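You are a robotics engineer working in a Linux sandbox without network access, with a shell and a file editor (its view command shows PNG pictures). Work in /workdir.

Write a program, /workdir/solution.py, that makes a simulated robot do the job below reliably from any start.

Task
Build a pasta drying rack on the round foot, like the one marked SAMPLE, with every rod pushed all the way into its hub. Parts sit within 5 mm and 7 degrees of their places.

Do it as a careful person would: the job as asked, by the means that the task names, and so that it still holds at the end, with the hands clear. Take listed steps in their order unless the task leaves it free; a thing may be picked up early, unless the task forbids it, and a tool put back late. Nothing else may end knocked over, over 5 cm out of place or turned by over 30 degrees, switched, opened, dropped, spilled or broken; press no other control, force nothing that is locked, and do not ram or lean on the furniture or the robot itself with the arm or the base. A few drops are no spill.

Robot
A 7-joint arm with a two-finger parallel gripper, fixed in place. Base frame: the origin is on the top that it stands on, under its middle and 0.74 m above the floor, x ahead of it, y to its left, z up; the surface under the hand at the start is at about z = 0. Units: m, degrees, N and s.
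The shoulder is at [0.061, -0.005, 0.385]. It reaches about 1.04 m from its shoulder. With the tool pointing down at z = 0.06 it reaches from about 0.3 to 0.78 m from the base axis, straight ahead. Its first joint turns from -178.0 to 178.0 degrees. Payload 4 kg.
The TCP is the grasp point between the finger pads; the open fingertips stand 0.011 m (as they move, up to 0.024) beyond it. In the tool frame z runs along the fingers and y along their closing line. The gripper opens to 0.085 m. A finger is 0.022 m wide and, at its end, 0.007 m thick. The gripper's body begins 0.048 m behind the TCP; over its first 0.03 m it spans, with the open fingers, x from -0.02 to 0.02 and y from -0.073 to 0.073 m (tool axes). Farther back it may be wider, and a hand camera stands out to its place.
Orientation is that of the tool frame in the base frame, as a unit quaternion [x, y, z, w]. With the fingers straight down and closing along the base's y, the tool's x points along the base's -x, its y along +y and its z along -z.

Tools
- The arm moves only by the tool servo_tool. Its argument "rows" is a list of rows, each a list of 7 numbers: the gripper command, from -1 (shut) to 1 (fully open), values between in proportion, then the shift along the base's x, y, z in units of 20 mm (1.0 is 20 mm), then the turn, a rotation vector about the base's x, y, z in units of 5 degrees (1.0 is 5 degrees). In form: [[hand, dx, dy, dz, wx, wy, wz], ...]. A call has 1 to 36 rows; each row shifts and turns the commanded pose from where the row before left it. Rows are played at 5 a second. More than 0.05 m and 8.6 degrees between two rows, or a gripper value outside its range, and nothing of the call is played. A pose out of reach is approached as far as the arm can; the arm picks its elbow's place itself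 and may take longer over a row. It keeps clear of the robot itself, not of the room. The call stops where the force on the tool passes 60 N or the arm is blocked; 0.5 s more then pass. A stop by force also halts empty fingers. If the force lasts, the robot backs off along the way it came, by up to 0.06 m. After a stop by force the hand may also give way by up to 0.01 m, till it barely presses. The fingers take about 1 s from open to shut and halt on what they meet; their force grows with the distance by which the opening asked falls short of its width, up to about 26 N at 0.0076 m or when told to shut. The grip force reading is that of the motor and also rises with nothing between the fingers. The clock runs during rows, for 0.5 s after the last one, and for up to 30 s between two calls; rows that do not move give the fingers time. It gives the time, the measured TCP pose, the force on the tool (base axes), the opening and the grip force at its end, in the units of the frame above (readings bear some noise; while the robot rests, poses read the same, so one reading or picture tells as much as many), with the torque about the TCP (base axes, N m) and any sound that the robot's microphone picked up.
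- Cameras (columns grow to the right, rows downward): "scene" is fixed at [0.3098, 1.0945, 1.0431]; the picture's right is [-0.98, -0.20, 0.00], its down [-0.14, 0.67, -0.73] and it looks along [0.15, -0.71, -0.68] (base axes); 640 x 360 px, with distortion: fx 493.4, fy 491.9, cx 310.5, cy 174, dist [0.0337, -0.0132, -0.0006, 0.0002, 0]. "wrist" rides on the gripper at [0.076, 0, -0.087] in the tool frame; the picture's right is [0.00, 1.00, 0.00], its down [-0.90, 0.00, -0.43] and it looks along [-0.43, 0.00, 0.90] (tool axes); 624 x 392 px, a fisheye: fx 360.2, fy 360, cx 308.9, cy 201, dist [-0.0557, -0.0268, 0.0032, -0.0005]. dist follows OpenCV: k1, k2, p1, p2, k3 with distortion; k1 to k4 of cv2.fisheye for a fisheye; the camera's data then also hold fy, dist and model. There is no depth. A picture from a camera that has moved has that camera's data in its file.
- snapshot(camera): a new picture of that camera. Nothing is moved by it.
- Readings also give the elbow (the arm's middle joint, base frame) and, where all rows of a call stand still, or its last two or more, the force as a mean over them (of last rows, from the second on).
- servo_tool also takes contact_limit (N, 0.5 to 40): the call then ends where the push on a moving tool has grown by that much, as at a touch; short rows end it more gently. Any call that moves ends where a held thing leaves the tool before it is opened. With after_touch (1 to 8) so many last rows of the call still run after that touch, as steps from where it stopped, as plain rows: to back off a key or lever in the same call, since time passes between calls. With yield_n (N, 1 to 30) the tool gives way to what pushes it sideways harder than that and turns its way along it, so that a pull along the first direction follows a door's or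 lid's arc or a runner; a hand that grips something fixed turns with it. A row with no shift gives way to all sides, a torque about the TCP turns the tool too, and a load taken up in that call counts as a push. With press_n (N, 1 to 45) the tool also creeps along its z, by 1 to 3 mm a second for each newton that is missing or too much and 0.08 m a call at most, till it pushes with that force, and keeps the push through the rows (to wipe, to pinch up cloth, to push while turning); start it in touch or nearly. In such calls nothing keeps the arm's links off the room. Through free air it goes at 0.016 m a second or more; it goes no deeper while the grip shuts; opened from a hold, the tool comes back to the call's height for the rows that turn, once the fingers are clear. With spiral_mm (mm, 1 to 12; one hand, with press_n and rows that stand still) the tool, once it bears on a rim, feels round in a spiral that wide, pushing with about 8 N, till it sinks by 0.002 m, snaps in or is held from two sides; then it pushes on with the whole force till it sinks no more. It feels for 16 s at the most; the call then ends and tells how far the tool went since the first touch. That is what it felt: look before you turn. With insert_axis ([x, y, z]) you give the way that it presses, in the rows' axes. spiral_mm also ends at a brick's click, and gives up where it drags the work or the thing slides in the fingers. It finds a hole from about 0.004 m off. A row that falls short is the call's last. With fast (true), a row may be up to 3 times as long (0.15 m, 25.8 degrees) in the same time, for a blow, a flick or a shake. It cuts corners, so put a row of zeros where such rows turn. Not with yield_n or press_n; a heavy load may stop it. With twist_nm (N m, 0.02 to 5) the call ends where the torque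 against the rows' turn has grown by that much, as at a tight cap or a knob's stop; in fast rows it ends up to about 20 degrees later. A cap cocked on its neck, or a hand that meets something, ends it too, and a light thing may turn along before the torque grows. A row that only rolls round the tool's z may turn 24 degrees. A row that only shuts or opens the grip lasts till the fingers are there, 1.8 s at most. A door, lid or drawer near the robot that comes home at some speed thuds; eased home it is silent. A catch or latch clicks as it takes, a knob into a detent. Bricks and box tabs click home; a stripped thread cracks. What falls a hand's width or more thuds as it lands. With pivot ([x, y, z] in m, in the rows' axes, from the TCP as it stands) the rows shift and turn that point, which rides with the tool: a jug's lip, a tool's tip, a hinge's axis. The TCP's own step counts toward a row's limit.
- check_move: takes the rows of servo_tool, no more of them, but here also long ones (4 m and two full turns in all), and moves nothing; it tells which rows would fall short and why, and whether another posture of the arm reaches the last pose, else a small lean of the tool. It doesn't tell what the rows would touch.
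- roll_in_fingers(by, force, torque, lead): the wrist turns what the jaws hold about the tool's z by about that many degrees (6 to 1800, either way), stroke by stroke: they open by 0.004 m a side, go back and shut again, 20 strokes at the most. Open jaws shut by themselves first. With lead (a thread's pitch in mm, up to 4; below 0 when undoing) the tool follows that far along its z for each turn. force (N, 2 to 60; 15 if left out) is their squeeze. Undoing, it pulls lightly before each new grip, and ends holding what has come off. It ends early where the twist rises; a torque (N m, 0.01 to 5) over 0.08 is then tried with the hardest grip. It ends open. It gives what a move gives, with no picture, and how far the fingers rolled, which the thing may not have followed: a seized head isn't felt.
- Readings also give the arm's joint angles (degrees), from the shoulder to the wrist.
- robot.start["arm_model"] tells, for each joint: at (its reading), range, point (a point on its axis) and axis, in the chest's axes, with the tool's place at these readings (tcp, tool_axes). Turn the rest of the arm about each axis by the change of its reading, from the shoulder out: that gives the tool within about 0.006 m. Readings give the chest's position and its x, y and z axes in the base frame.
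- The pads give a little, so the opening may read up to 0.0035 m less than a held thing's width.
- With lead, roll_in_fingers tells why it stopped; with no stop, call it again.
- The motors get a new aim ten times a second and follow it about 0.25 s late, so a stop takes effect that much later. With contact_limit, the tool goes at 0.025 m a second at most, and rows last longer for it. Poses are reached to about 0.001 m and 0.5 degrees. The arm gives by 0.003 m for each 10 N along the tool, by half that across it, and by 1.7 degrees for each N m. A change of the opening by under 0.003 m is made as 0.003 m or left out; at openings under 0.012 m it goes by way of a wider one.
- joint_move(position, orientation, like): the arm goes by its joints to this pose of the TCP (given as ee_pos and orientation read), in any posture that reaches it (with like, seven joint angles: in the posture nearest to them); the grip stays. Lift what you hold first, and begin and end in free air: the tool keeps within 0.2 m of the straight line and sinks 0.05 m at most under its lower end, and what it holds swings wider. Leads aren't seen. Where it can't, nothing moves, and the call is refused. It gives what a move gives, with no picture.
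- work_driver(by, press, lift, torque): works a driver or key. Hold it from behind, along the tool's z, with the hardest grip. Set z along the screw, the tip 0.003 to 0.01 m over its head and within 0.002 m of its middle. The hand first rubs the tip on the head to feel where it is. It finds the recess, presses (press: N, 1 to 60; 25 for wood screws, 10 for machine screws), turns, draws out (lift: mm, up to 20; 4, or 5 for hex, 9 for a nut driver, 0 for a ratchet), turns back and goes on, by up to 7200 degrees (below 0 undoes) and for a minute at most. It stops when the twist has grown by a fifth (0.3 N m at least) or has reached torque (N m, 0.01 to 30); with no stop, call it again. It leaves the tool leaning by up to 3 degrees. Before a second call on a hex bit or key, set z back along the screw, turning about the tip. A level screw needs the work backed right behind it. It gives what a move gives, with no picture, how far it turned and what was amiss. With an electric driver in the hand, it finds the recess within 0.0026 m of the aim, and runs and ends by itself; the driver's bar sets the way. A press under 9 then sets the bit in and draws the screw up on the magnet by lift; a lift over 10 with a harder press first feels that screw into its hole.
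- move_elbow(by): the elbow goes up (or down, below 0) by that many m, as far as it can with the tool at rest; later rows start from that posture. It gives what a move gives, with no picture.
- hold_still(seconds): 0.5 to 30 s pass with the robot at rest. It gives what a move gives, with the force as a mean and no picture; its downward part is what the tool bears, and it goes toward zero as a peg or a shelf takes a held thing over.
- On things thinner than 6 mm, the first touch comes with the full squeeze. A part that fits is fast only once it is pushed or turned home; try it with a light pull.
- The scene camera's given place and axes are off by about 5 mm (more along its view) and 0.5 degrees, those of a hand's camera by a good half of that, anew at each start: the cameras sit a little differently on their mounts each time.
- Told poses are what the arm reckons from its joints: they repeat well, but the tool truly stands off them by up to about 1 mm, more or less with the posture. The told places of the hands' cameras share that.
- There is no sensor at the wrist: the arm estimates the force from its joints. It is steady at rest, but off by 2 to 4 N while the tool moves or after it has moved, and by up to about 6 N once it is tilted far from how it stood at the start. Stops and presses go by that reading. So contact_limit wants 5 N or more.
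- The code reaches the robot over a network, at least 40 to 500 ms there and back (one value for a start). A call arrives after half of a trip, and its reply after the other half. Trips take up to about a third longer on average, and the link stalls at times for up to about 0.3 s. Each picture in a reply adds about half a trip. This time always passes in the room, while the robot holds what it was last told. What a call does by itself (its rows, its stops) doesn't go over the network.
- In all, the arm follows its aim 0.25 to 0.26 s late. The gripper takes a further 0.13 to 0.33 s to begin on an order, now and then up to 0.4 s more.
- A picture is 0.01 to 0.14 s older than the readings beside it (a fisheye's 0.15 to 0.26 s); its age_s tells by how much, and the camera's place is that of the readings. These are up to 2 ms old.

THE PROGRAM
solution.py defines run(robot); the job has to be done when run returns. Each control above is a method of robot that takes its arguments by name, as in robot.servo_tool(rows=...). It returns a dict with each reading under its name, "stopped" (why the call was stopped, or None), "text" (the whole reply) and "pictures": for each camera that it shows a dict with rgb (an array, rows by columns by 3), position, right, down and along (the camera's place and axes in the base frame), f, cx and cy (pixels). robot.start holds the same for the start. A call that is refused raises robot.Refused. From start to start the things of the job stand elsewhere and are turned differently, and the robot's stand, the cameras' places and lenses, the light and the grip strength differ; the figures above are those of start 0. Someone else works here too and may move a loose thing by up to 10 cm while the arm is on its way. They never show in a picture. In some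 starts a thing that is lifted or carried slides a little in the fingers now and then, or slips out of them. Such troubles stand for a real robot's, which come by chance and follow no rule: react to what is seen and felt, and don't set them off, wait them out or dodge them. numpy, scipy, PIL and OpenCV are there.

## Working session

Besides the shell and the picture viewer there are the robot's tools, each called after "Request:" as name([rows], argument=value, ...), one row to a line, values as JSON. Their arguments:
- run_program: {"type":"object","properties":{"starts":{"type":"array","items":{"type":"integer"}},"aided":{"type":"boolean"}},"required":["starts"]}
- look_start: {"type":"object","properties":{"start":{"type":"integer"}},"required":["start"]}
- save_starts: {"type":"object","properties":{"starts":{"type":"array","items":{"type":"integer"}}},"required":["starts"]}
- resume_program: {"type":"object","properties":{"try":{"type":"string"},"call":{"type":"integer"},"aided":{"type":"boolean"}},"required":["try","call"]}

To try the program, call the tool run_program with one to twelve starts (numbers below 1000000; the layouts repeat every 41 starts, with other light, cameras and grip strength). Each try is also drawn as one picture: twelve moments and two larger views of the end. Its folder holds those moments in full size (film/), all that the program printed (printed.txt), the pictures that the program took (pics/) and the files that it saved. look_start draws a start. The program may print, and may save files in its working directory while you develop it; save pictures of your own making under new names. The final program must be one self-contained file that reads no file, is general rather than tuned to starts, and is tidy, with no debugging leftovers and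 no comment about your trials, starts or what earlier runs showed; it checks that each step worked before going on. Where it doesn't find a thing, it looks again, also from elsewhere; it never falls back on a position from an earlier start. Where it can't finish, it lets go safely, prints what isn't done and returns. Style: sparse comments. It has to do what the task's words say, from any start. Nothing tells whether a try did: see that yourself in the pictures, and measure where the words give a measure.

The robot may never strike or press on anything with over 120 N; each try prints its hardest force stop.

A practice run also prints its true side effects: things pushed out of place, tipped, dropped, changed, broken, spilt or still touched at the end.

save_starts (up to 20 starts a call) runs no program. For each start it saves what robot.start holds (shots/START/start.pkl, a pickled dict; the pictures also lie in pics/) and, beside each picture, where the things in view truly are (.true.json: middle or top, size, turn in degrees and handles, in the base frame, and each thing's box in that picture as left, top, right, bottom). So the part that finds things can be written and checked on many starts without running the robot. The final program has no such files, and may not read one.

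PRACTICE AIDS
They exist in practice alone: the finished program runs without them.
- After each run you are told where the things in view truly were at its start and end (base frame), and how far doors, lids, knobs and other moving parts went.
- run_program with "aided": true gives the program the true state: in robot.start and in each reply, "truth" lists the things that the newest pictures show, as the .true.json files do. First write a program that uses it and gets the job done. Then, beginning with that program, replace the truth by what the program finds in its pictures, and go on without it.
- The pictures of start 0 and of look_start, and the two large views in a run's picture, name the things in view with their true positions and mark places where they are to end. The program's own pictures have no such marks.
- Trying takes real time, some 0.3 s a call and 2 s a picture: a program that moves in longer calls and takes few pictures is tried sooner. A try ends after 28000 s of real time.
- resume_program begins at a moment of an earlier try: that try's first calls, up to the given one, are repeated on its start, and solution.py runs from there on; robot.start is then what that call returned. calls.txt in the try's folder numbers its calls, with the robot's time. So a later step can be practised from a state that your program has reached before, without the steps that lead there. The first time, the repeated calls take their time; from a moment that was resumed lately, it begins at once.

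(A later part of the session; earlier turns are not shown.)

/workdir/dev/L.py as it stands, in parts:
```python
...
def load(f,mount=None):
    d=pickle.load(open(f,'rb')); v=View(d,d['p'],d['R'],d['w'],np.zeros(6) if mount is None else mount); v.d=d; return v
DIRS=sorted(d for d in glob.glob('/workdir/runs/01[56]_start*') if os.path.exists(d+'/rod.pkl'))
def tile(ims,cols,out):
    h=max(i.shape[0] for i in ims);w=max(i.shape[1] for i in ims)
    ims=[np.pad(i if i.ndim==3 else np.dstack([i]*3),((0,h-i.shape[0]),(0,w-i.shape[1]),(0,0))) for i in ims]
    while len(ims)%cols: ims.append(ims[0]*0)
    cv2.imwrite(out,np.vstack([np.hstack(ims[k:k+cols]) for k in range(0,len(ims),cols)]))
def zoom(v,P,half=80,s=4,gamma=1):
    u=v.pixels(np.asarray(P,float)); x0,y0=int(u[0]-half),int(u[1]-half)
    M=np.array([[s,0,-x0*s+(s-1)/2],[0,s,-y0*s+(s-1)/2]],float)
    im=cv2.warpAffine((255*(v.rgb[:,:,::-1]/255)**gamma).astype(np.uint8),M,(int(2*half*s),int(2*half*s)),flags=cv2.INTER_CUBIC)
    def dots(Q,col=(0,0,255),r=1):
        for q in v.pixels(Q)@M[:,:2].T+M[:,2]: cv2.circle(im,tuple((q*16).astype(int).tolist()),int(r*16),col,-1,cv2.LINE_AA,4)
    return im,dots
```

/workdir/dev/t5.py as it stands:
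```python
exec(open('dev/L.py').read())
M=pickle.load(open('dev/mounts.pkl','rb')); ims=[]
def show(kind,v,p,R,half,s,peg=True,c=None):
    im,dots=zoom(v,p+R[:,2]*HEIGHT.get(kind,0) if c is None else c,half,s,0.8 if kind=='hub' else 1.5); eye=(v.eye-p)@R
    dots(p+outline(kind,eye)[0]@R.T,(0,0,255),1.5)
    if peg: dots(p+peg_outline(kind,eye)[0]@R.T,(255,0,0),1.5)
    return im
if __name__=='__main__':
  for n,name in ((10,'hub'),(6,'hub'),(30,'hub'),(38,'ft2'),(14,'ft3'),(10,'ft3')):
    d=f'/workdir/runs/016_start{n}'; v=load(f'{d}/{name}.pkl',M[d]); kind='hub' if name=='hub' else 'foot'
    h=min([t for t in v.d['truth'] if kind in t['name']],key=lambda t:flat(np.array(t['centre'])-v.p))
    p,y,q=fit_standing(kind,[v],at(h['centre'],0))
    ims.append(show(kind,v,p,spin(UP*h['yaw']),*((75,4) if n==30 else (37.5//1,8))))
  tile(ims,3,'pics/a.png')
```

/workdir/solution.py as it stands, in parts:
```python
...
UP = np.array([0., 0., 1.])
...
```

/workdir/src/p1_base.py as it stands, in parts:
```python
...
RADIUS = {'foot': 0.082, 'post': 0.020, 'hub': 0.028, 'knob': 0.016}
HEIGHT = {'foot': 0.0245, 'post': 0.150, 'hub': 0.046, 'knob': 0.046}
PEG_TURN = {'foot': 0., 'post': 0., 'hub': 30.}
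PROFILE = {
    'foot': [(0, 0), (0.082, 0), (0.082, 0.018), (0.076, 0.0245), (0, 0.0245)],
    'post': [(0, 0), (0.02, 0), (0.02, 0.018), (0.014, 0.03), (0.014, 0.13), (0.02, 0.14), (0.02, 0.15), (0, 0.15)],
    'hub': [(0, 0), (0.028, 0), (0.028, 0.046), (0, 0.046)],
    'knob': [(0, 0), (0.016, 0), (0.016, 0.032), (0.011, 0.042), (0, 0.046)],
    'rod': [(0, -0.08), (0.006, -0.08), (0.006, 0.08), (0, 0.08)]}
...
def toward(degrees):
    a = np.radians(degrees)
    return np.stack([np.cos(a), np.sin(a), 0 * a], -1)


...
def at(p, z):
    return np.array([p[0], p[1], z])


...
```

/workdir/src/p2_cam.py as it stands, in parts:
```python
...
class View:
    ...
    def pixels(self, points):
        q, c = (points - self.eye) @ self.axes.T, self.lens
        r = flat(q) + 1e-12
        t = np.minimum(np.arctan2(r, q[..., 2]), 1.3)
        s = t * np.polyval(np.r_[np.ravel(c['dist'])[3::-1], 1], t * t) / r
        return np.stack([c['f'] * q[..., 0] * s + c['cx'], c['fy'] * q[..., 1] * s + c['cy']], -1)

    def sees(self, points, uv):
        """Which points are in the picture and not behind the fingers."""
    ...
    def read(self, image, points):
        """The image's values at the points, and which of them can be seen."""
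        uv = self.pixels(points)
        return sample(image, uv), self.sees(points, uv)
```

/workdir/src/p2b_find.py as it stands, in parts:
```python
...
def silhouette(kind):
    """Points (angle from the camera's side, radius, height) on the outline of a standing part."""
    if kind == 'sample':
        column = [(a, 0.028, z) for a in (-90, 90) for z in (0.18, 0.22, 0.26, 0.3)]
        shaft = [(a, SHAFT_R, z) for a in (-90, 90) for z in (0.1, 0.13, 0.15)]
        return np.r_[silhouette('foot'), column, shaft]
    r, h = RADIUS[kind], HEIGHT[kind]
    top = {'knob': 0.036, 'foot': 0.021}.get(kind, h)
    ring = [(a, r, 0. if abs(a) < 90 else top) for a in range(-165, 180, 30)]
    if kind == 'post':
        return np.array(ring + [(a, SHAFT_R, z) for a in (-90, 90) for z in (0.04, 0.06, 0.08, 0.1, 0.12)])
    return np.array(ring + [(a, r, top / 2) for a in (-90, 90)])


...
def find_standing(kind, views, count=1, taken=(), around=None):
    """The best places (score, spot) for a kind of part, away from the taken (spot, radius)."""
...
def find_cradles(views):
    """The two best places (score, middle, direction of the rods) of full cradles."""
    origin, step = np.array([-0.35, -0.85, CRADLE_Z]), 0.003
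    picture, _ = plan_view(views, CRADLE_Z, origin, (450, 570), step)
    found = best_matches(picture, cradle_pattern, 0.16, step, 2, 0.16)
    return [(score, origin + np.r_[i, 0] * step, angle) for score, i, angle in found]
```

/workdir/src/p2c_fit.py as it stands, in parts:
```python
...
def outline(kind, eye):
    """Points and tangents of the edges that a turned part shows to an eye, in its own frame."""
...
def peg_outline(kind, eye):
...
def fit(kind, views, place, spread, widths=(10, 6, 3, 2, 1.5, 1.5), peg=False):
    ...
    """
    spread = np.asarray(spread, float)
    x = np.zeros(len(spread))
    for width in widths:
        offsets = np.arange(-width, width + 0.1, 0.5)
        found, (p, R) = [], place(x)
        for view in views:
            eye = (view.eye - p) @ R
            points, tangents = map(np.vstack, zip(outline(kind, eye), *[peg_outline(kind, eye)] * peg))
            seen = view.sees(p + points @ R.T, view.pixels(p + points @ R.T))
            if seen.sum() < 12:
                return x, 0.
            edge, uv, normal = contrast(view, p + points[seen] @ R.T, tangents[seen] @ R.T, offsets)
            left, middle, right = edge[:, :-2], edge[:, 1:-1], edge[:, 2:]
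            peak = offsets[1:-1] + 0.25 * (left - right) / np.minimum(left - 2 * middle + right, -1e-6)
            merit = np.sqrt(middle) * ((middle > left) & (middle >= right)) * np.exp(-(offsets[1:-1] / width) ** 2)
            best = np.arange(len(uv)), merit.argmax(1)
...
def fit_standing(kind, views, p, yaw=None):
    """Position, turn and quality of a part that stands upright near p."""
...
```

View /workdir/start0/pics/000_scene.png

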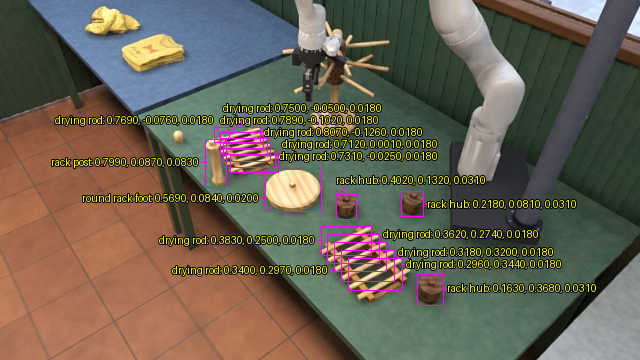

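```bash
cd /workdir; cat dev/t7.py dev/t4.py dev/t1.py; ls runs/007_start3 runs/012_start3 runs/016_start2 shots | head -120; cat shots/0/pics/*scene*.true.json | head -c 2500
```

```text
exec(open('dev/t5.py').read().replace("__main__","x"))
V=[load('runs/007_start3/post_f.pkl'),load('runs/007_start3/hub_f.pkl'),load('runs/004_start3/foot.pkl'),load('runs/007_start3/hub_d.pkl')]+[load(f) for f in glob.glob('runs/005_start3/f*.pkl') if 'fing' not in f]
V=[v for v in V if fit_standing('foot',[v],np.array([.431,-.029,0]))[2]>.5]; print(len(V))
m,p,q=fit_mount(V,np.array([.431,-.029,0]),0); print(m,p,q); M['3']=m; pickle.dump(M,open('dev/mounts.pkl','wb'))
ims=[]
V=[load(f'runs/012_start3/k{i}.pkl',m) for i in (1,2,3,4,5)]
p,_,q=fit_standing('knob',V,np.array([.648,-.102,0])); print(p,q)
for v in V[1:4]: ims.append(show('knob',v,p,np.eye(3),74,4,False,p+UP*.02))
for n,name in ((10,'ft0'),(10,'ft3'),(3,'')):
    d=f'/workdir/runs/016_start{n}'; v=load(f'{d}/{name}.pkl',M[d]) if name else load('runs/007_start3/post_a.pkl',m)
    h=[t for t in v.d['truth'] if 'post' in t['name']][0]
    p,y,q=fit_standing('post',[v],at(h['centre'],0)); print(p-h['centre'],wrap(y-h['yaw'],90),q)
    ims.append(show('post',v,p,spin(UP*h['yaw']),74,4,True,p+UP*.09))
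tile(ims,3,'pics/a.png')
exec(open('dev/L.py').read())
M={}
for d in DIRS:
    V=[load(f'{d}/ft{i}.pkl') for i in range(6) if os.path.exists(f'{d}/ft{i}.pkl')]; T=V[0].d['truth']; t0=time.time()
    tf=T[0]; p=at(tf['centre'],0)
    if d.endswith('t34'): V=V[2:]; tf=dict(centre=[0.178,0.185,0],yaw=-146)
    if d.endswith('t37'): V=V[2:]; tf=dict(centre=[0.338,0.137,0],yaw=-151)
    p=at(tf['centre'],0)
    m,p1,q=fit_mount(V,p+[0.003,-0.003,0],0); M[d]=m
    p2,yaw,q2=fit_standing('foot',V,p1)
    S=[fit_standing('foot',[v],p1) for v in V]
    print(d.split('_')[-1],(m[:3]*1e3).round(1),m[3:].round(2),'q %.2f'%q,'err',((p2-p)[:2]*1e3).round(1),'yaw %.1f'%wrap(yaw-tf['yaw'],90),'single',np.array([flat(s[0]-p2)*1e3 for s in S]).round(1),np.array([wrap(s[1]-yaw,90) for s in S]).round(1),end=' ')
    v=load(f'{d}/hub.pkl',m); h=min([t for t in T if 'hub' in t['name']],key=lambda t:flat(np.array(t['centre'])-v.p)); hp=at(h['centre'],0)
    a,b,c=fit_standing('hub',[v],hp+[0.002,0.002,0]); print('hub',((a-hp)[:2]*1e3).round(1),'%.1f q %.2f'%(wrap(b-h['yaw'],90),c),'%.1fs'%(time.time()-t0))
pickle.dump(M,open('dev/mounts.pkl','wb'))
exec(open('dev/L.py').read())
for d in DIRS:
    V=[load(f'{d}/sv{i}.pkl') for i in range(5)]; T=V[0].d['truth']; t0=time.time()
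    def err(name,p):
        c=[t for t in T if name in t['name']]
        return int(1e3*min(flat(np.array(t['centre'])-p) for t in c)) if c else tuple(p[:2].round(2).tolist())
    s=d[9:].split('_')[-1]+' '
    r=find_standing('sample',V,2); s+='S '+' '.join('%.2f'%a for a,b in r)+str(err('zz',r[0][1])); taken=[(r[0][1],0.1)]
    r=find_cradles(V); s+=' C '+' '.join('%.2f/%d'%(a,err('rod',b+toward(c+90)*0.016)) for a,b,c in r); taken+=[(b,0.085) for a,b,c in r]
    for k,n in (('foot',1),('hub',3),('post',1),('knob',1)):
        r=find_standing(k,V,n+1,taken); taken+=[(b,RADIUS[k]) for a,b in r[:n]]
        s+=f' {k} '+' '.join('%.2f/%s'%(a,err(k,b)) for a,b in r[:n])+' (%.2f)'%(r[n][0] if len(r)>n else 0)
    print(s,'%.1fs'%(time.time()-t0))
runs/007_start3:
calls.txt
film
film.png
hub_a.pkl
hub_b.pkl
hub_c.pkl
hub_d.pkl
hub_e.pkl
hub_f.pkl
pics
post_a.pkl
post_b.pkl
post_c.pkl
post_d.pkl
post_e.pkl
post_f.pkl
printed.txt
solution.py

runs/012_start3:
calls.txt
film
film.png
k1.pkl
k2.pkl
k3.pkl
k4.pkl
k5.pkl
k6.pkl
k7.pkl
pics
printed.txt
solution.py

runs/016_start2:
calls.txt
film
film.png
ft0.pkl
ft1.pkl
ft2.pkl
ft3.pkl
ft4.pkl
ft5.pkl
hub.pkl
pics
printed.txt
rod.pkl
solution.py
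sv0.pkl
sv1.pkl
sv2.pkl
sv3.pkl
sv4.pkl

shots:
0
1
10
11
12
13
14
15
16
17
18
19
2
20
21
22
23
24
25
26
27
28
29
3
30
31
32
33
34
35
36
37
38
39
4
5
6
7
8
9
{"time_s": 0.0, "things": [{"name": "round rack foot", "centre": [0.569, 0.084, 0.02], "size": [0.164, 0.164, 0.039], "yaw": 127.0, "tilt": 0, "foot_top_z": [0.0, 0.039], "box": [265, 169, 321, 211]}, {"name": "rack post", "centre": [0.799, 0.087, 0.083], "size": [0.04, 0.04, 0.165], "yaw": -57.0, "tilt": 0, "foot_top_z": [0.0, 0.165], "box": [205, 139, 226, 187]}, {"name": "rack hub", "centre": [0.163, 0.368, 0.031], "size": [0.056, 0.056, 0.061], "yaw": -126.0, "tilt": 0, "foot_top_z": [0.0, 0.061], "box": [417, 274, 443, 305]}, {"name": "drying rod", "centre": [0.807, -0.126, 0.018], "size": [0.012, 0.012, 0.16], "yaw": 127.0, "tilt": 90, "foot_top_z": [0.011, 0.025], "box": [214, 127, 260, 142]}, {"name": "drying rod", "centre": [0.789, -0.102, 0.018], "size": [0.012, 0.012, 0.16], "yaw": 127.0, "tilt": 90, "foot_top_z": [0.011, 0.025], "box": [220, 132, 263, 148]}, {"name": "drying rod", "centre": [0.769, -0.076, 0.018], "size": [0.012, 0.012, 0.16], "yaw": 127.0, "tilt": 90, "foot_top_z": [0.011, 0.025], "box": [220, 138, 267, 154]}, {"name": "drying rod", "centre": [0.75, -0.05, 0.018], "size": [0.012, 0.012, 0.16], "yaw": 127.0, "tilt": 90, "foot_top_z": [0.011, 0.025], "box": [223, 143, 270, 161]}, {"name": "rack hub", "centre": [0.218, 0.081, 0.031], "size": [0.056, 0.056, 0.061], "yaw": 21.0, "tilt": 0, "foot_top_z": [0.0, 0.061], "box": [401, 191, 423, 216]}, {"name": "drying rod", "centre": [0.731, -0.025, 0.018], "size": [0.012, 0.012, 0.16], "yaw": 127.0, "tilt": 90, "foot_top_z": [0.011, 0.025], "box": [226, 149, 275, 167]}, {"name": "drying rod", "centre": [0.712, 0.001, 0.018], "size": [0.012, 0.012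, 0.16], "yaw": 127.0, "tilt": 90, "foot_top_z": [0.011, 0.025], "box": [230, 155, 278, 172]}, {"name": "drying rod", "centre": [0.383, 0.25, 0.018], "size": [0.012, 0.012, 0.16], "yaw": 133.0, "tilt": 90, "foot_top_z": [0.011, 0.025], "box": [321, 226, 371, 255]}, {"name": "drying rod", "centre": [0.362, 0.274, 0.018], "size": [0.012, 0.012, 0.16], "yaw": 133.0, "tilt": 90, "foot_top_z": [0.011, 0.025], "box": [327, 234, 379, 263]}, {"name": "rack hub", "centre": [0.402, 0.132, 0.031], "size": [0.056, 0.056, 0.061], "yaw": 47.0, "tilt": 0, "foot_top_z": [0.0, 0.061], "box": [336, 194, 356, 219]}, {"name": "drying rod", "centre": [0.34, 0.297, 0.018], "size": [0.012, 0.012, 0.16], "yaw": 133.0, "tilt": 90, "foot_top_z": [0.011, 0.025], "box": [334, 242, 386, 271]}, {"name": "drying rod", "centre": [0.318, 0.32, 0.018], "size": [0.012, 0.012, 0.
```

```bash
cd /workdir; python - <<'E'
s=open('src/p2c_fit.py').read()
s=s.replace("zip(outline(kind, eye), *[peg_outline(kind, eye)] * peg))","zip(*[part(kind, eye) for part in (outline, peg_outline)[:1 + peg]]))")
open('src/p2c_fit.py','w').write(s)
E
cat dev/t5.py; python dev/t7.py
```

```text
exec(open('dev/L.py').read())
M=pickle.load(open('dev/mounts.pkl','rb')); ims=[]
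def show(kind,v,p,R,half,s,peg=True,c=None):
    im,dots=zoom(v,p+R[:,2]*HEIGHT.get(kind,0) if c is None else c,half,s,0.8 if kind=='hub' else 1.5); eye=(v.eye-p)@R
    dots(p+outline(kind,eye)[0]@R.T,(0,0,255),1.5)
    if peg: dots(p+peg_outline(kind,eye)[0]@R.T,(255,0,0),1.5)
    return im
if __name__=='__main__':
  for n,name in ((10,'hub'),(6,'hub'),(30,'hub'),(38,'ft2'),(14,'ft3'),(10,'ft3')):
    d=f'/workdir/runs/016_start{n}'; v=load(f'{d}/{name}.pkl',M[d]); kind='hub' if name=='hub' else 'foot'
    h=min([t for t in v.d['truth'] if kind in t['name']],key=lambda t:flat(np.array(t['centre'])-v.p))
    p,y,q=fit_standing(kind,[v],at(h['centre'],0))
    ims.append(show(kind,v,p,spin(UP*h['yaw']),*((75,4) if n==30 else (37.5//1,8))))
  tile(ims,3,'pics/a.png')
8
[-0.0022  0.0002 -0.0012  0.0984 -0.108  -0.0784] [ 0.4312 -0.0287  0.    ] 0.5303030303030303
[ 0.648  -0.1019  0.    ] 0.06153846153846154
[-0.0008  0.0001 -0.083 ] -0.5804687903279557 0.9302325581395349
[-0.0004  0.0006 -0.083 ] -29.990362123538453 0.8977272727272727
[ 0.0002  0.0003 -0.083 ] 0.6560379407702612 0.8711656441717791
```

View /workdir/pics/a.png

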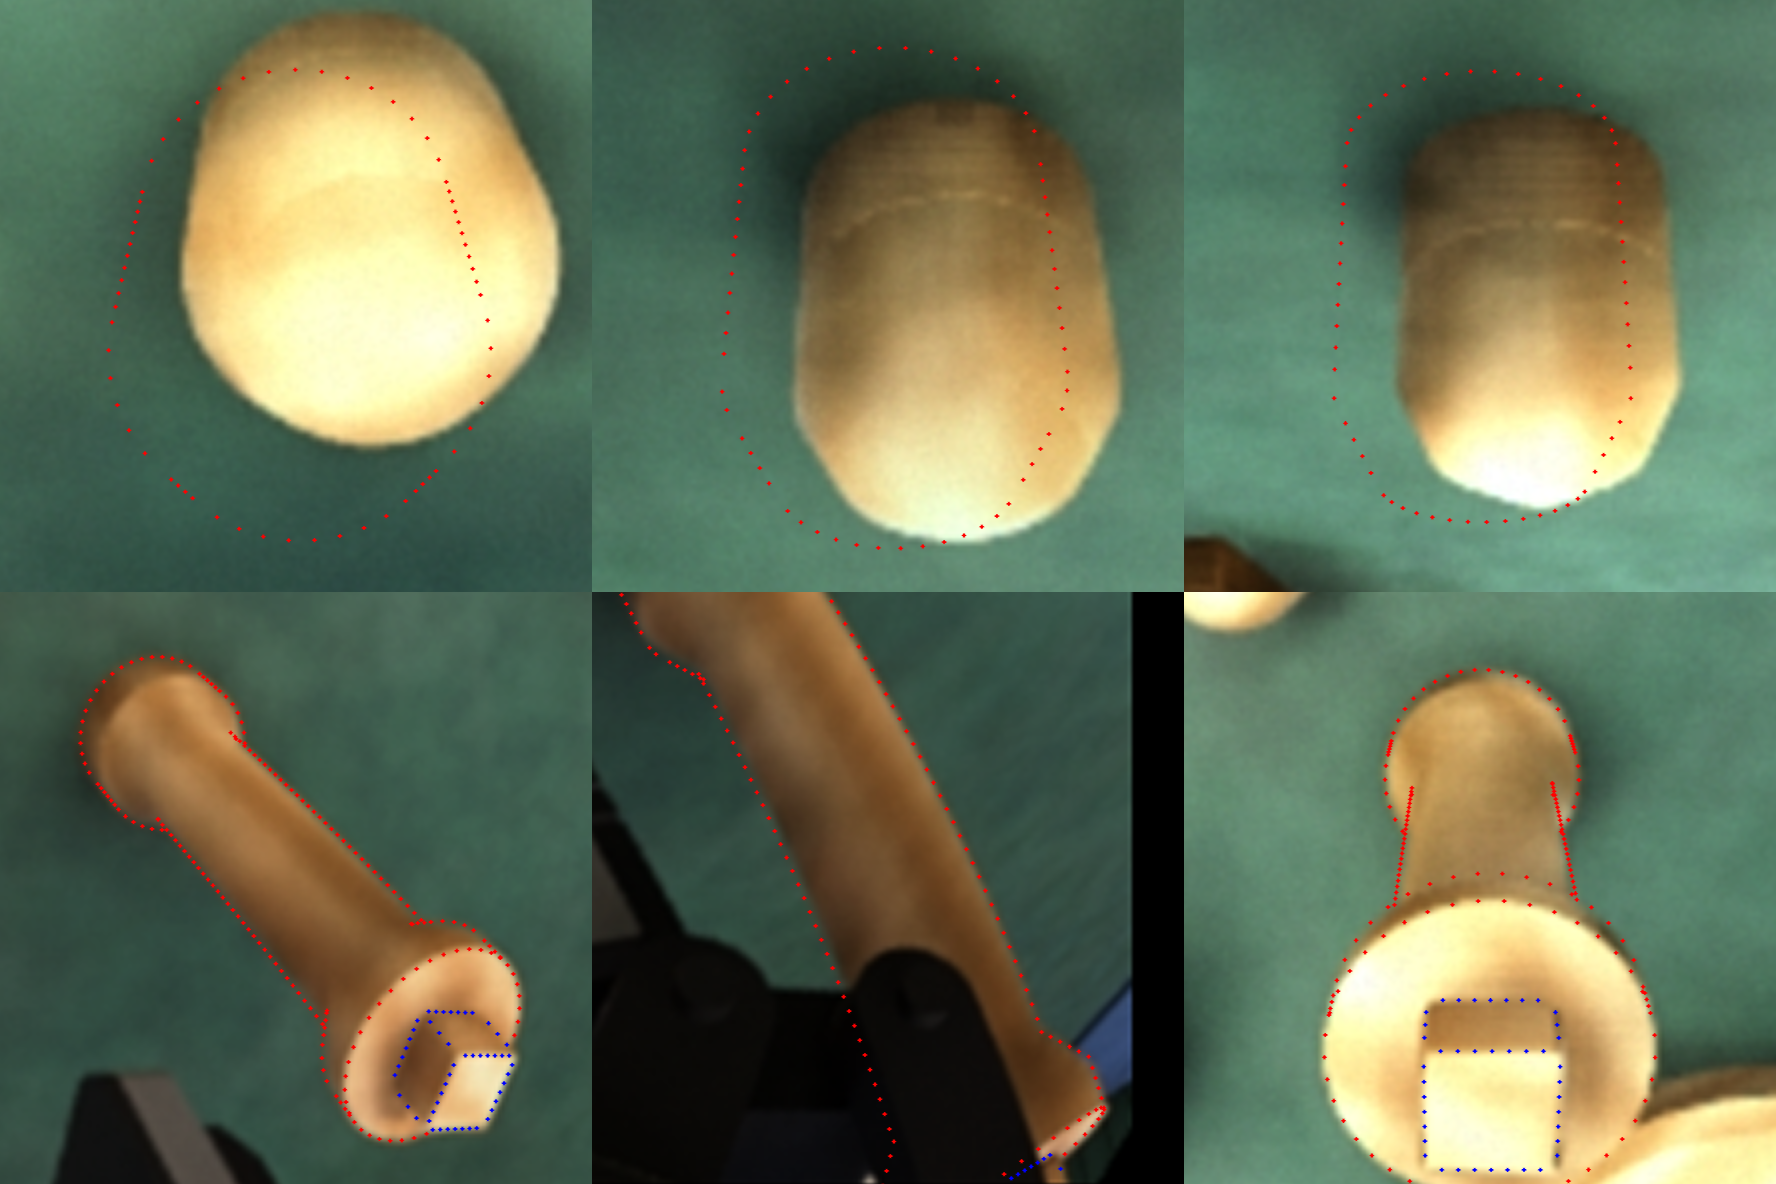

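```bash
cd /workdir; cat > dev/t8.py <<'E'
exec(open('dev/t5.py').read().replace("__main__","x"))
m=M['3']; ims=[]
V=[load(f'runs/012_start3/k{i}.pkl',m) for i in (1,2,3,4,5,6,7)]
for v in V: print(v.p,v.opening,v.R[:,2])
r=find_standing('knob',V[1:4],1,around=(np.array([.648,-.102,0]),0.03)); print(r)
for pr in ([(0, 0), (0.016, 0), (0.016, 0.032), (0.011, 0.042), (0, 0.046)],[(0, 0), (0.016, 0), (0.016, 0.034), (0.012, 0.043), (0, 0.046)],[(0, 0), (0.016, 0), (0.016, 0.032), (0.011, 0.043), (0, 0.046)],[(0, 0), (0.0165, 0), (0.0165, 0.032), (0.011, 0.043), (0, 0.047)]):
    PROFILE['knob']=pr
    p,_,q=fit_standing('knob',V[1:4],r[0][1]); print(p,q)
PROFILE['knob']=[(0, 0), (0.016, 0), (0.016, 0.032), (0.011, 0.042), (0, 0.046)]
p,_,q=fit_standing('knob',V[1:4],r[0][1])
for v in V[0:6]: ims.append(show('knob',v,p,np.eye(3),74,4,False,p+UP*.02))
tile(ims,3,'pics/a.png')
E
python dev/t8.py; cat runs/013_start3/solution.py | tail -50
```

```text
[ 0.6222 -0.1012  0.0741] 0.0847 [ 0.3426  0.     -0.9395]
[ 0.6283 -0.1021  0.0516] 0.0847 [-0.004  0.    -1.   ]
[ 0.6486 -0.1032  0.064 ] 0.0847 [ 0.003  -0.3425 -0.9395]
[ 0.6483 -0.0746  0.0727] 0.0847 [-0.0009 -0.5732 -0.8194]
[ 0.6483 -0.1027  0.034 ] 0.0547 [-0.004 -0.002 -1.   ]
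[ 0.6479 -0.1025  0.0343] 0.0315 [-0.004 -0.002 -1.   ]
[0.8734 0.2575 0.584 ] 0.0315 [0.6299 0.5236 0.5736]
[(np.float64(0.5691377962886096), array([ 0.656, -0.107,  0.   ]))]
[ 0.6543 -0.108   0.    ] 0.5606060606060606
[ 0.6543 -0.108   0.    ] 0.5909090909090909
[ 0.6543 -0.108   0.    ] 0.5692307692307692
[ 0.6539 -0.1085  0.    ] 0.30303030303030304
    def grip(s, w):
        s.g = float(np.clip(w / 0.085 * 2 - 1, -1, 1))
        o = s.take(s.r.servo_tool(rows=[[s.g, 0, 0, 0, 0, 0, 0]]))
        print('grip', w, o['grip_width'], o['finger_force'], o['force'], o['stopped'], s.p)
        return o
    def snap(s, name, cam='wrist'):
        o = s.r.snapshot(camera=cam)
        d = dict(o['pictures'][cam]); d['p'] = s.p.copy(); d['R'] = s.R.copy(); d['truth'] = o.get('truth'); d['w'] = s.o.get('grip_width'); d['q'] = s.o.get('joint angles')
        pickle.dump(d, open(name + '.pkl', 'wb'))
        return o
    def look(s, target, yaw, lean, dist, name):
        R = tool(yaw, lean); along = R @ unit([-0.43, 0, 0.9])
        c = np.asarray(target) - along * dist
        s.go(c - R @ CAM, R, tag=name)
        return s.snap(name)
def truth(o, name):
    return [t for t in o['truth'] if t['name'] == name]
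def near(a, ref, m=90.):
    return ref + (a - ref + m / 2) % m - m / 2
def still(a, t=1.0, tag=''):
    o = a.take(a.r.hold_still(seconds=t)); print('still', tag, a.p, o['force'], o['ft_torque'], o['grip_width']); return o
def jm(a, p, R, like=None):
    k = {} if like is None else dict(like=like)
    t = time.time()
    o = a.take(a.r.joint_move(position=list(map(float, p)), orientation=list(map(float, Rot.from_matrix(R).as_quat())), **k))
    a.sync(); print('jm', (a.p - p) * 1e3, o['joint angles'], o['time_s'], time.time() - t)
def hd(a): return np.array([np.cos(np.radians(a)), np.sin(np.radians(a)), 0.])
def brief(o, f, r=0.2):
    print([(t['name'][-4:], t['centre'], t['yaw'], t['tilt']) for t in o['truth'] if np.hypot(*(np.array(t['centre']) - f)[:2]) < r and (t['centre'][2] > 0.05 or 'foot' in t['name'])])
import io, contextlib
def run(robot):
    a = A(robot)
    def q(*x, **k):
        with contextlib.redirect_stdout(io.StringIO()): return a.go(*x, **k)
    k = np.array([0.6475, -0.1022, 0.022]); f = np.array([0.4312, -0.029, 0.])
    a.grip(0.055)
    q([0.65, -0.1, 0.3], tool(180)); q([k[0], k[1], 0.08]); q([k[0], k[1], 0.036], step=0.02)
    a.grip(0); z0 = a.p[2]
    q([k[0], k[1], 0.32]); q(f + Z * 0.3); a.snap('k0')
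    top = 0.235 + z0
    q(f + Z * (top + 0.002)); f0 = a.o['force'][2]
    for ang in range(0, 96, 4):
        q(f + Z * (top + 0.0015), tool(180 + ang))
        out = []
        for d in (2, 4, 7):
            o = q(f + Z * (top - d / 1000), step=0.002); out.append((round((a.p[2] - top) * 1e3, 1), round(o['force'][2] - f0, 1)))
            if o['force'][2] - f0 > 3.5: break
        o = a.snap('kk') if len(out) > 1 else None
        print(ang, out, end=' '); o and brief(o, f, 0.05) or print()
        q(f + Z * (top + 0.0015))
```

View /workdir/pics/a.png

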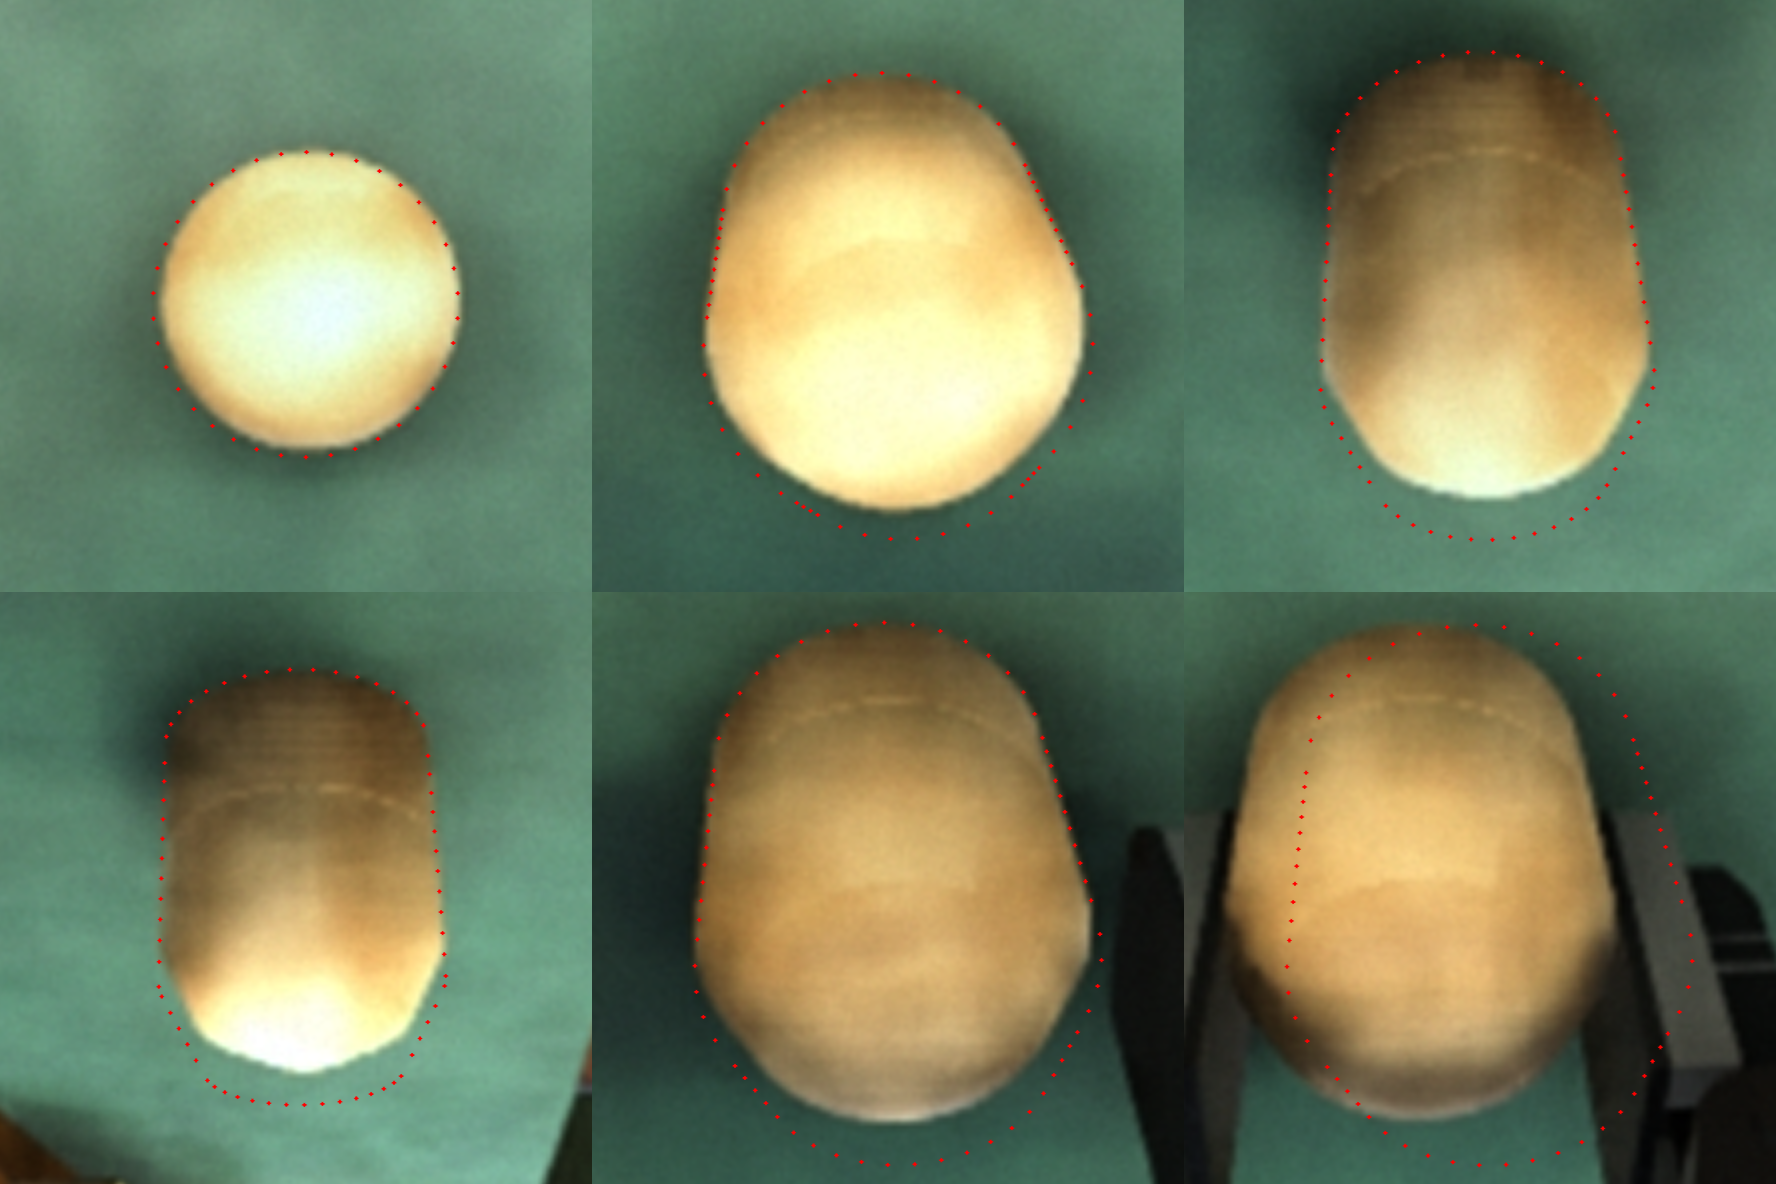

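```bash
cd /workdir; cat > dev/t8.py <<'E'
exec(open('dev/t5.py').read().replace("__main__","x"))
m=M['3']; ims=[]
V=[load(f'runs/012_start3/k{i}.pkl',m) for i in (1,2,3,4,5,6,7)]
res=[]
for r0,z1,r2,z2,z3 in itertools.product((0.0157,0.016),(0.028,0.029,0.030),(0.010,0.011),(0.037,0.038,0.039),(0.042,)):
    PROFILE['knob']=[(0,0),(r0,0),(r0,z1),(r2,z2),(0,z3)]
    p,_,q=fit_standing('knob',V[1:5],np.array([.654,-.108,0])); res.append((q,PROFILE['knob'],p))
res.sort(key=lambda r:-r[0])
for r in res[:8]: print(r)
PROFILE['knob']=res[0][1];p=res[0][2]
for v in V[2:5]: ims.append(show('knob',v,p,np.eye(3),74,4,False,p+UP*.02))
tile(ims,3,'pics/a.png')
E
python dev/t8.py
```

```text
(np.float64(0.9344262295081968), [(0, 0), (0.016, 0), (0.016, 0.028), (0.011, 0.037), (0, 0.042)], array([ 0.6543, -0.108 ,  0.    ]))
(np.float64(0.8793103448275862), [(0, 0), (0.016, 0), (0.016, 0.029), (0.011, 0.037), (0, 0.042)], array([ 0.6543, -0.108 ,  0.    ]))
(np.float64(0.8769230769230769), [(0, 0), (0.016, 0), (0.016, 0.029), (0.01, 0.038), (0, 0.042)], array([ 0.6543, -0.108 ,  0.    ]))
(np.float64(0.8153846153846154), [(0, 0), (0.016, 0), (0.016, 0.028), (0.01, 0.038), (0, 0.042)], array([ 0.6543, -0.108 ,  0.    ]))
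(np.float64(0.78125), [(0, 0), (0.016, 0), (0.016, 0.028), (0.011, 0.038), (0, 0.042)], array([ 0.6544, -0.108 ,  0.    ]))
(np.float64(0.7580645161290323), [(0, 0), (0.016, 0), (0.016, 0.029), (0.011, 0.038), (0, 0.042)], array([ 0.6543, -0.108 ,  0.    ]))
(np.float64(0.7419354838709677), [(0, 0), (0.0157, 0), (0.0157, 0.029), (0.011, 0.038), (0, 0.042)], array([ 0.6546, -0.108 ,  0.    ]))
(np.float64(0.7301587301587301), [(0, 0), (0.0157, 0), (0.0157, 0.029), (0.011, 0.037), (0, 0.042)], array([ 0.6545, -0.1081,  0.    ]))
```

View /workdir/pics/a.png

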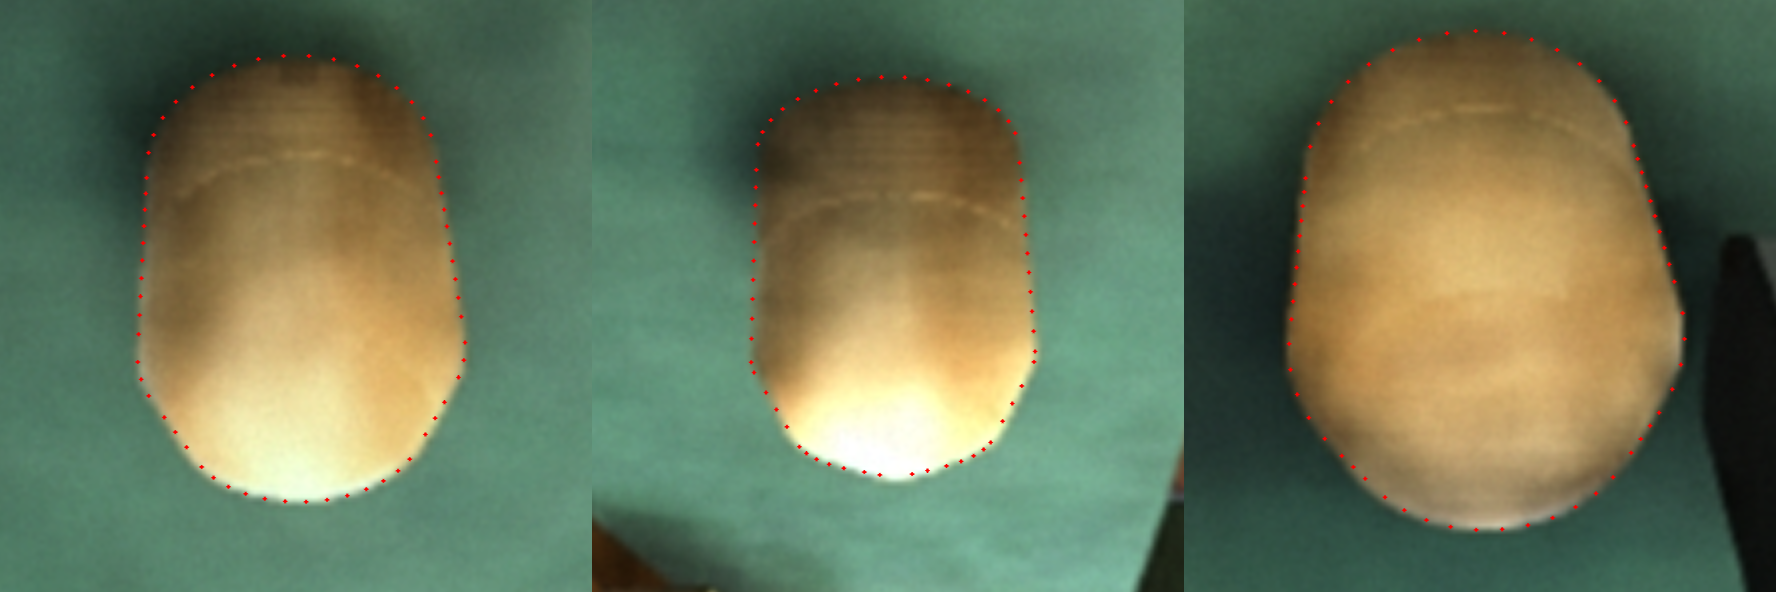

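```bash
cd /workdir; sed -i "s/'knob': \[(0, 0), (0.016, 0), (0.016, 0.032), (0.011, 0.042), (0, 0.046)\]/'knob': [(0, 0), (0.016, 0), (0.016, 0.028), (0.011, 0.037), (0, 0.042)]/; s/'hub': 0.046, 'knob': 0.046}/'hub': 0.046, 'knob': 0.042}/" src/p1_base.py; sed -i "s/{'knob': 0.036, 'foot'/{'knob': 0.032, 'foot'/" src/p2b_find.py; ls runs/009_start3; cat > dev/t9.py <<'E'
exec(open('dev/L.py').read())
M=pickle.load(open('dev/mounts.pkl','rb'))
ims=[load(f).rgb[:,:,::-1].astype(np.uint8) for f in ['runs/016_start10/rod.pkl','runs/016_start6/rod.pkl','runs/009_start3/r_c.pkl','runs/009_start3/r_e.pkl','runs/007_start3/post_d.pkl','runs/007_start3/hub_e.pkl']]
tile(ims,2,'pics/a.png')
E
python dev/t9.py
```

```text
calls.txt
film
film.png
i_07.pkl
i_09.pkl
i_11.pkl
i_13.pkl
i_15.pkl
i_17.pkl
i_19.pkl
i_21.pkl
i_23.pkl
i_25.pkl
i_27.pkl
i_29.pkl
pics
printed.txt
r_a.pkl
r_b.pkl
r_c.pkl
r_d.pkl
r_e.pkl
r_f.pkl
r_g.pkl
solution.py
```

View /workdir/pics/a.png

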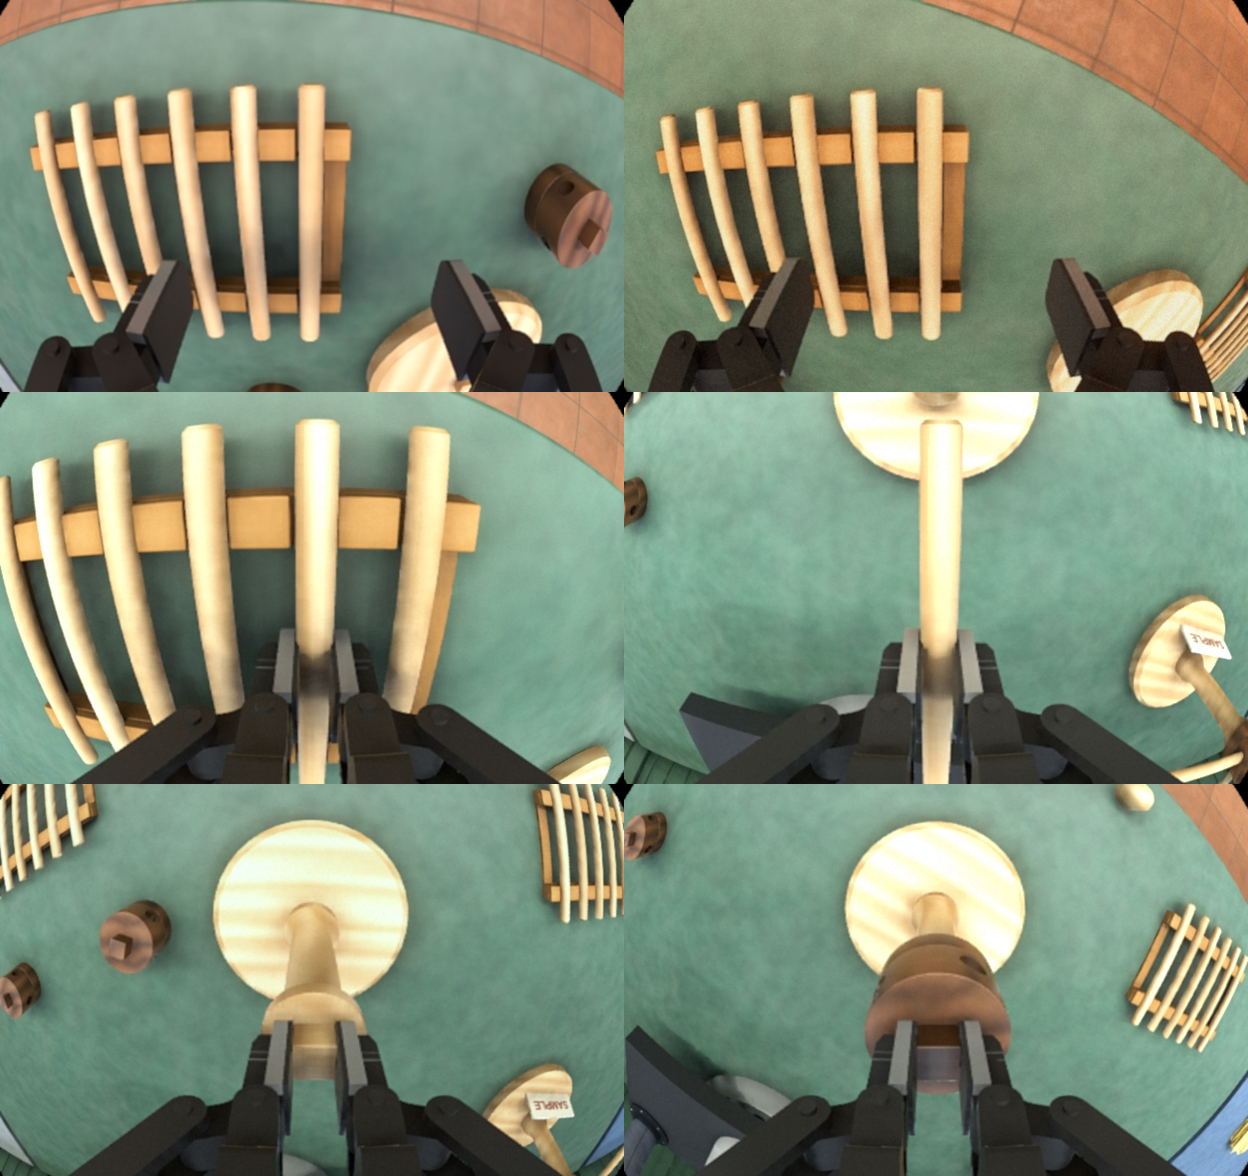

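```bash
cd /workdir; cat > dev/t9.py <<'E'
exec(open('dev/L.py').read())
M=pickle.load(open('dev/mounts.pkl','rb'))
best=[]
for d in DIRS:
    V=[load(f'{d}/sv{i}.pkl',M[d]) for i in range(5)]
    C=find_cradles(V)
    for f in glob.glob(d+'/ft*.pkl')+[d+'/hub.pkl']:
        v=load(f,M[d])
        for s,c,a in C:
            for k in (-1,1):
                e=c+k*0.1*toward(a+90); r=v.eye-e
                u=v.pixels(e)
                if v.sees(e,u) and 60<u[0]<560 and 50<u[1]<340: best.append((k*r@toward(a+90)/np.linalg.norm(r)**2,f,d,c,a,k))
best.sort(key=lambda b:-b[0]); ims=[]
for s,f,d,c,a,k in best[:3]:
    v=load(f,M[d]); R=np.array([toward(a),k*toward(a+90),UP]).T
    im,dots=zoom(v,at(c,0.01)+R@[0,0.1,0],70,4)
    for z,col in ((0,(255,0,0)),(0.006,(0,0,255)),(0.012,(0,255,0))):
        dots(at(c,z)+np.array([[x,0.101,0] for x in np.linspace(-.04,.04,7)])@R.T,col,1.5)
    ims.append(im); print(s,f)
tile(ims,3,'pics/a.png')
E
python dev/t9.py
```

```text
2.9279573748137198 /workdir/runs/016_start34/ft3.pkl
2.564830549296615 /workdir/runs/016_start30/ft3.pkl
2.553614832344469 /workdir/runs/016_start37/ft2.pkl
```

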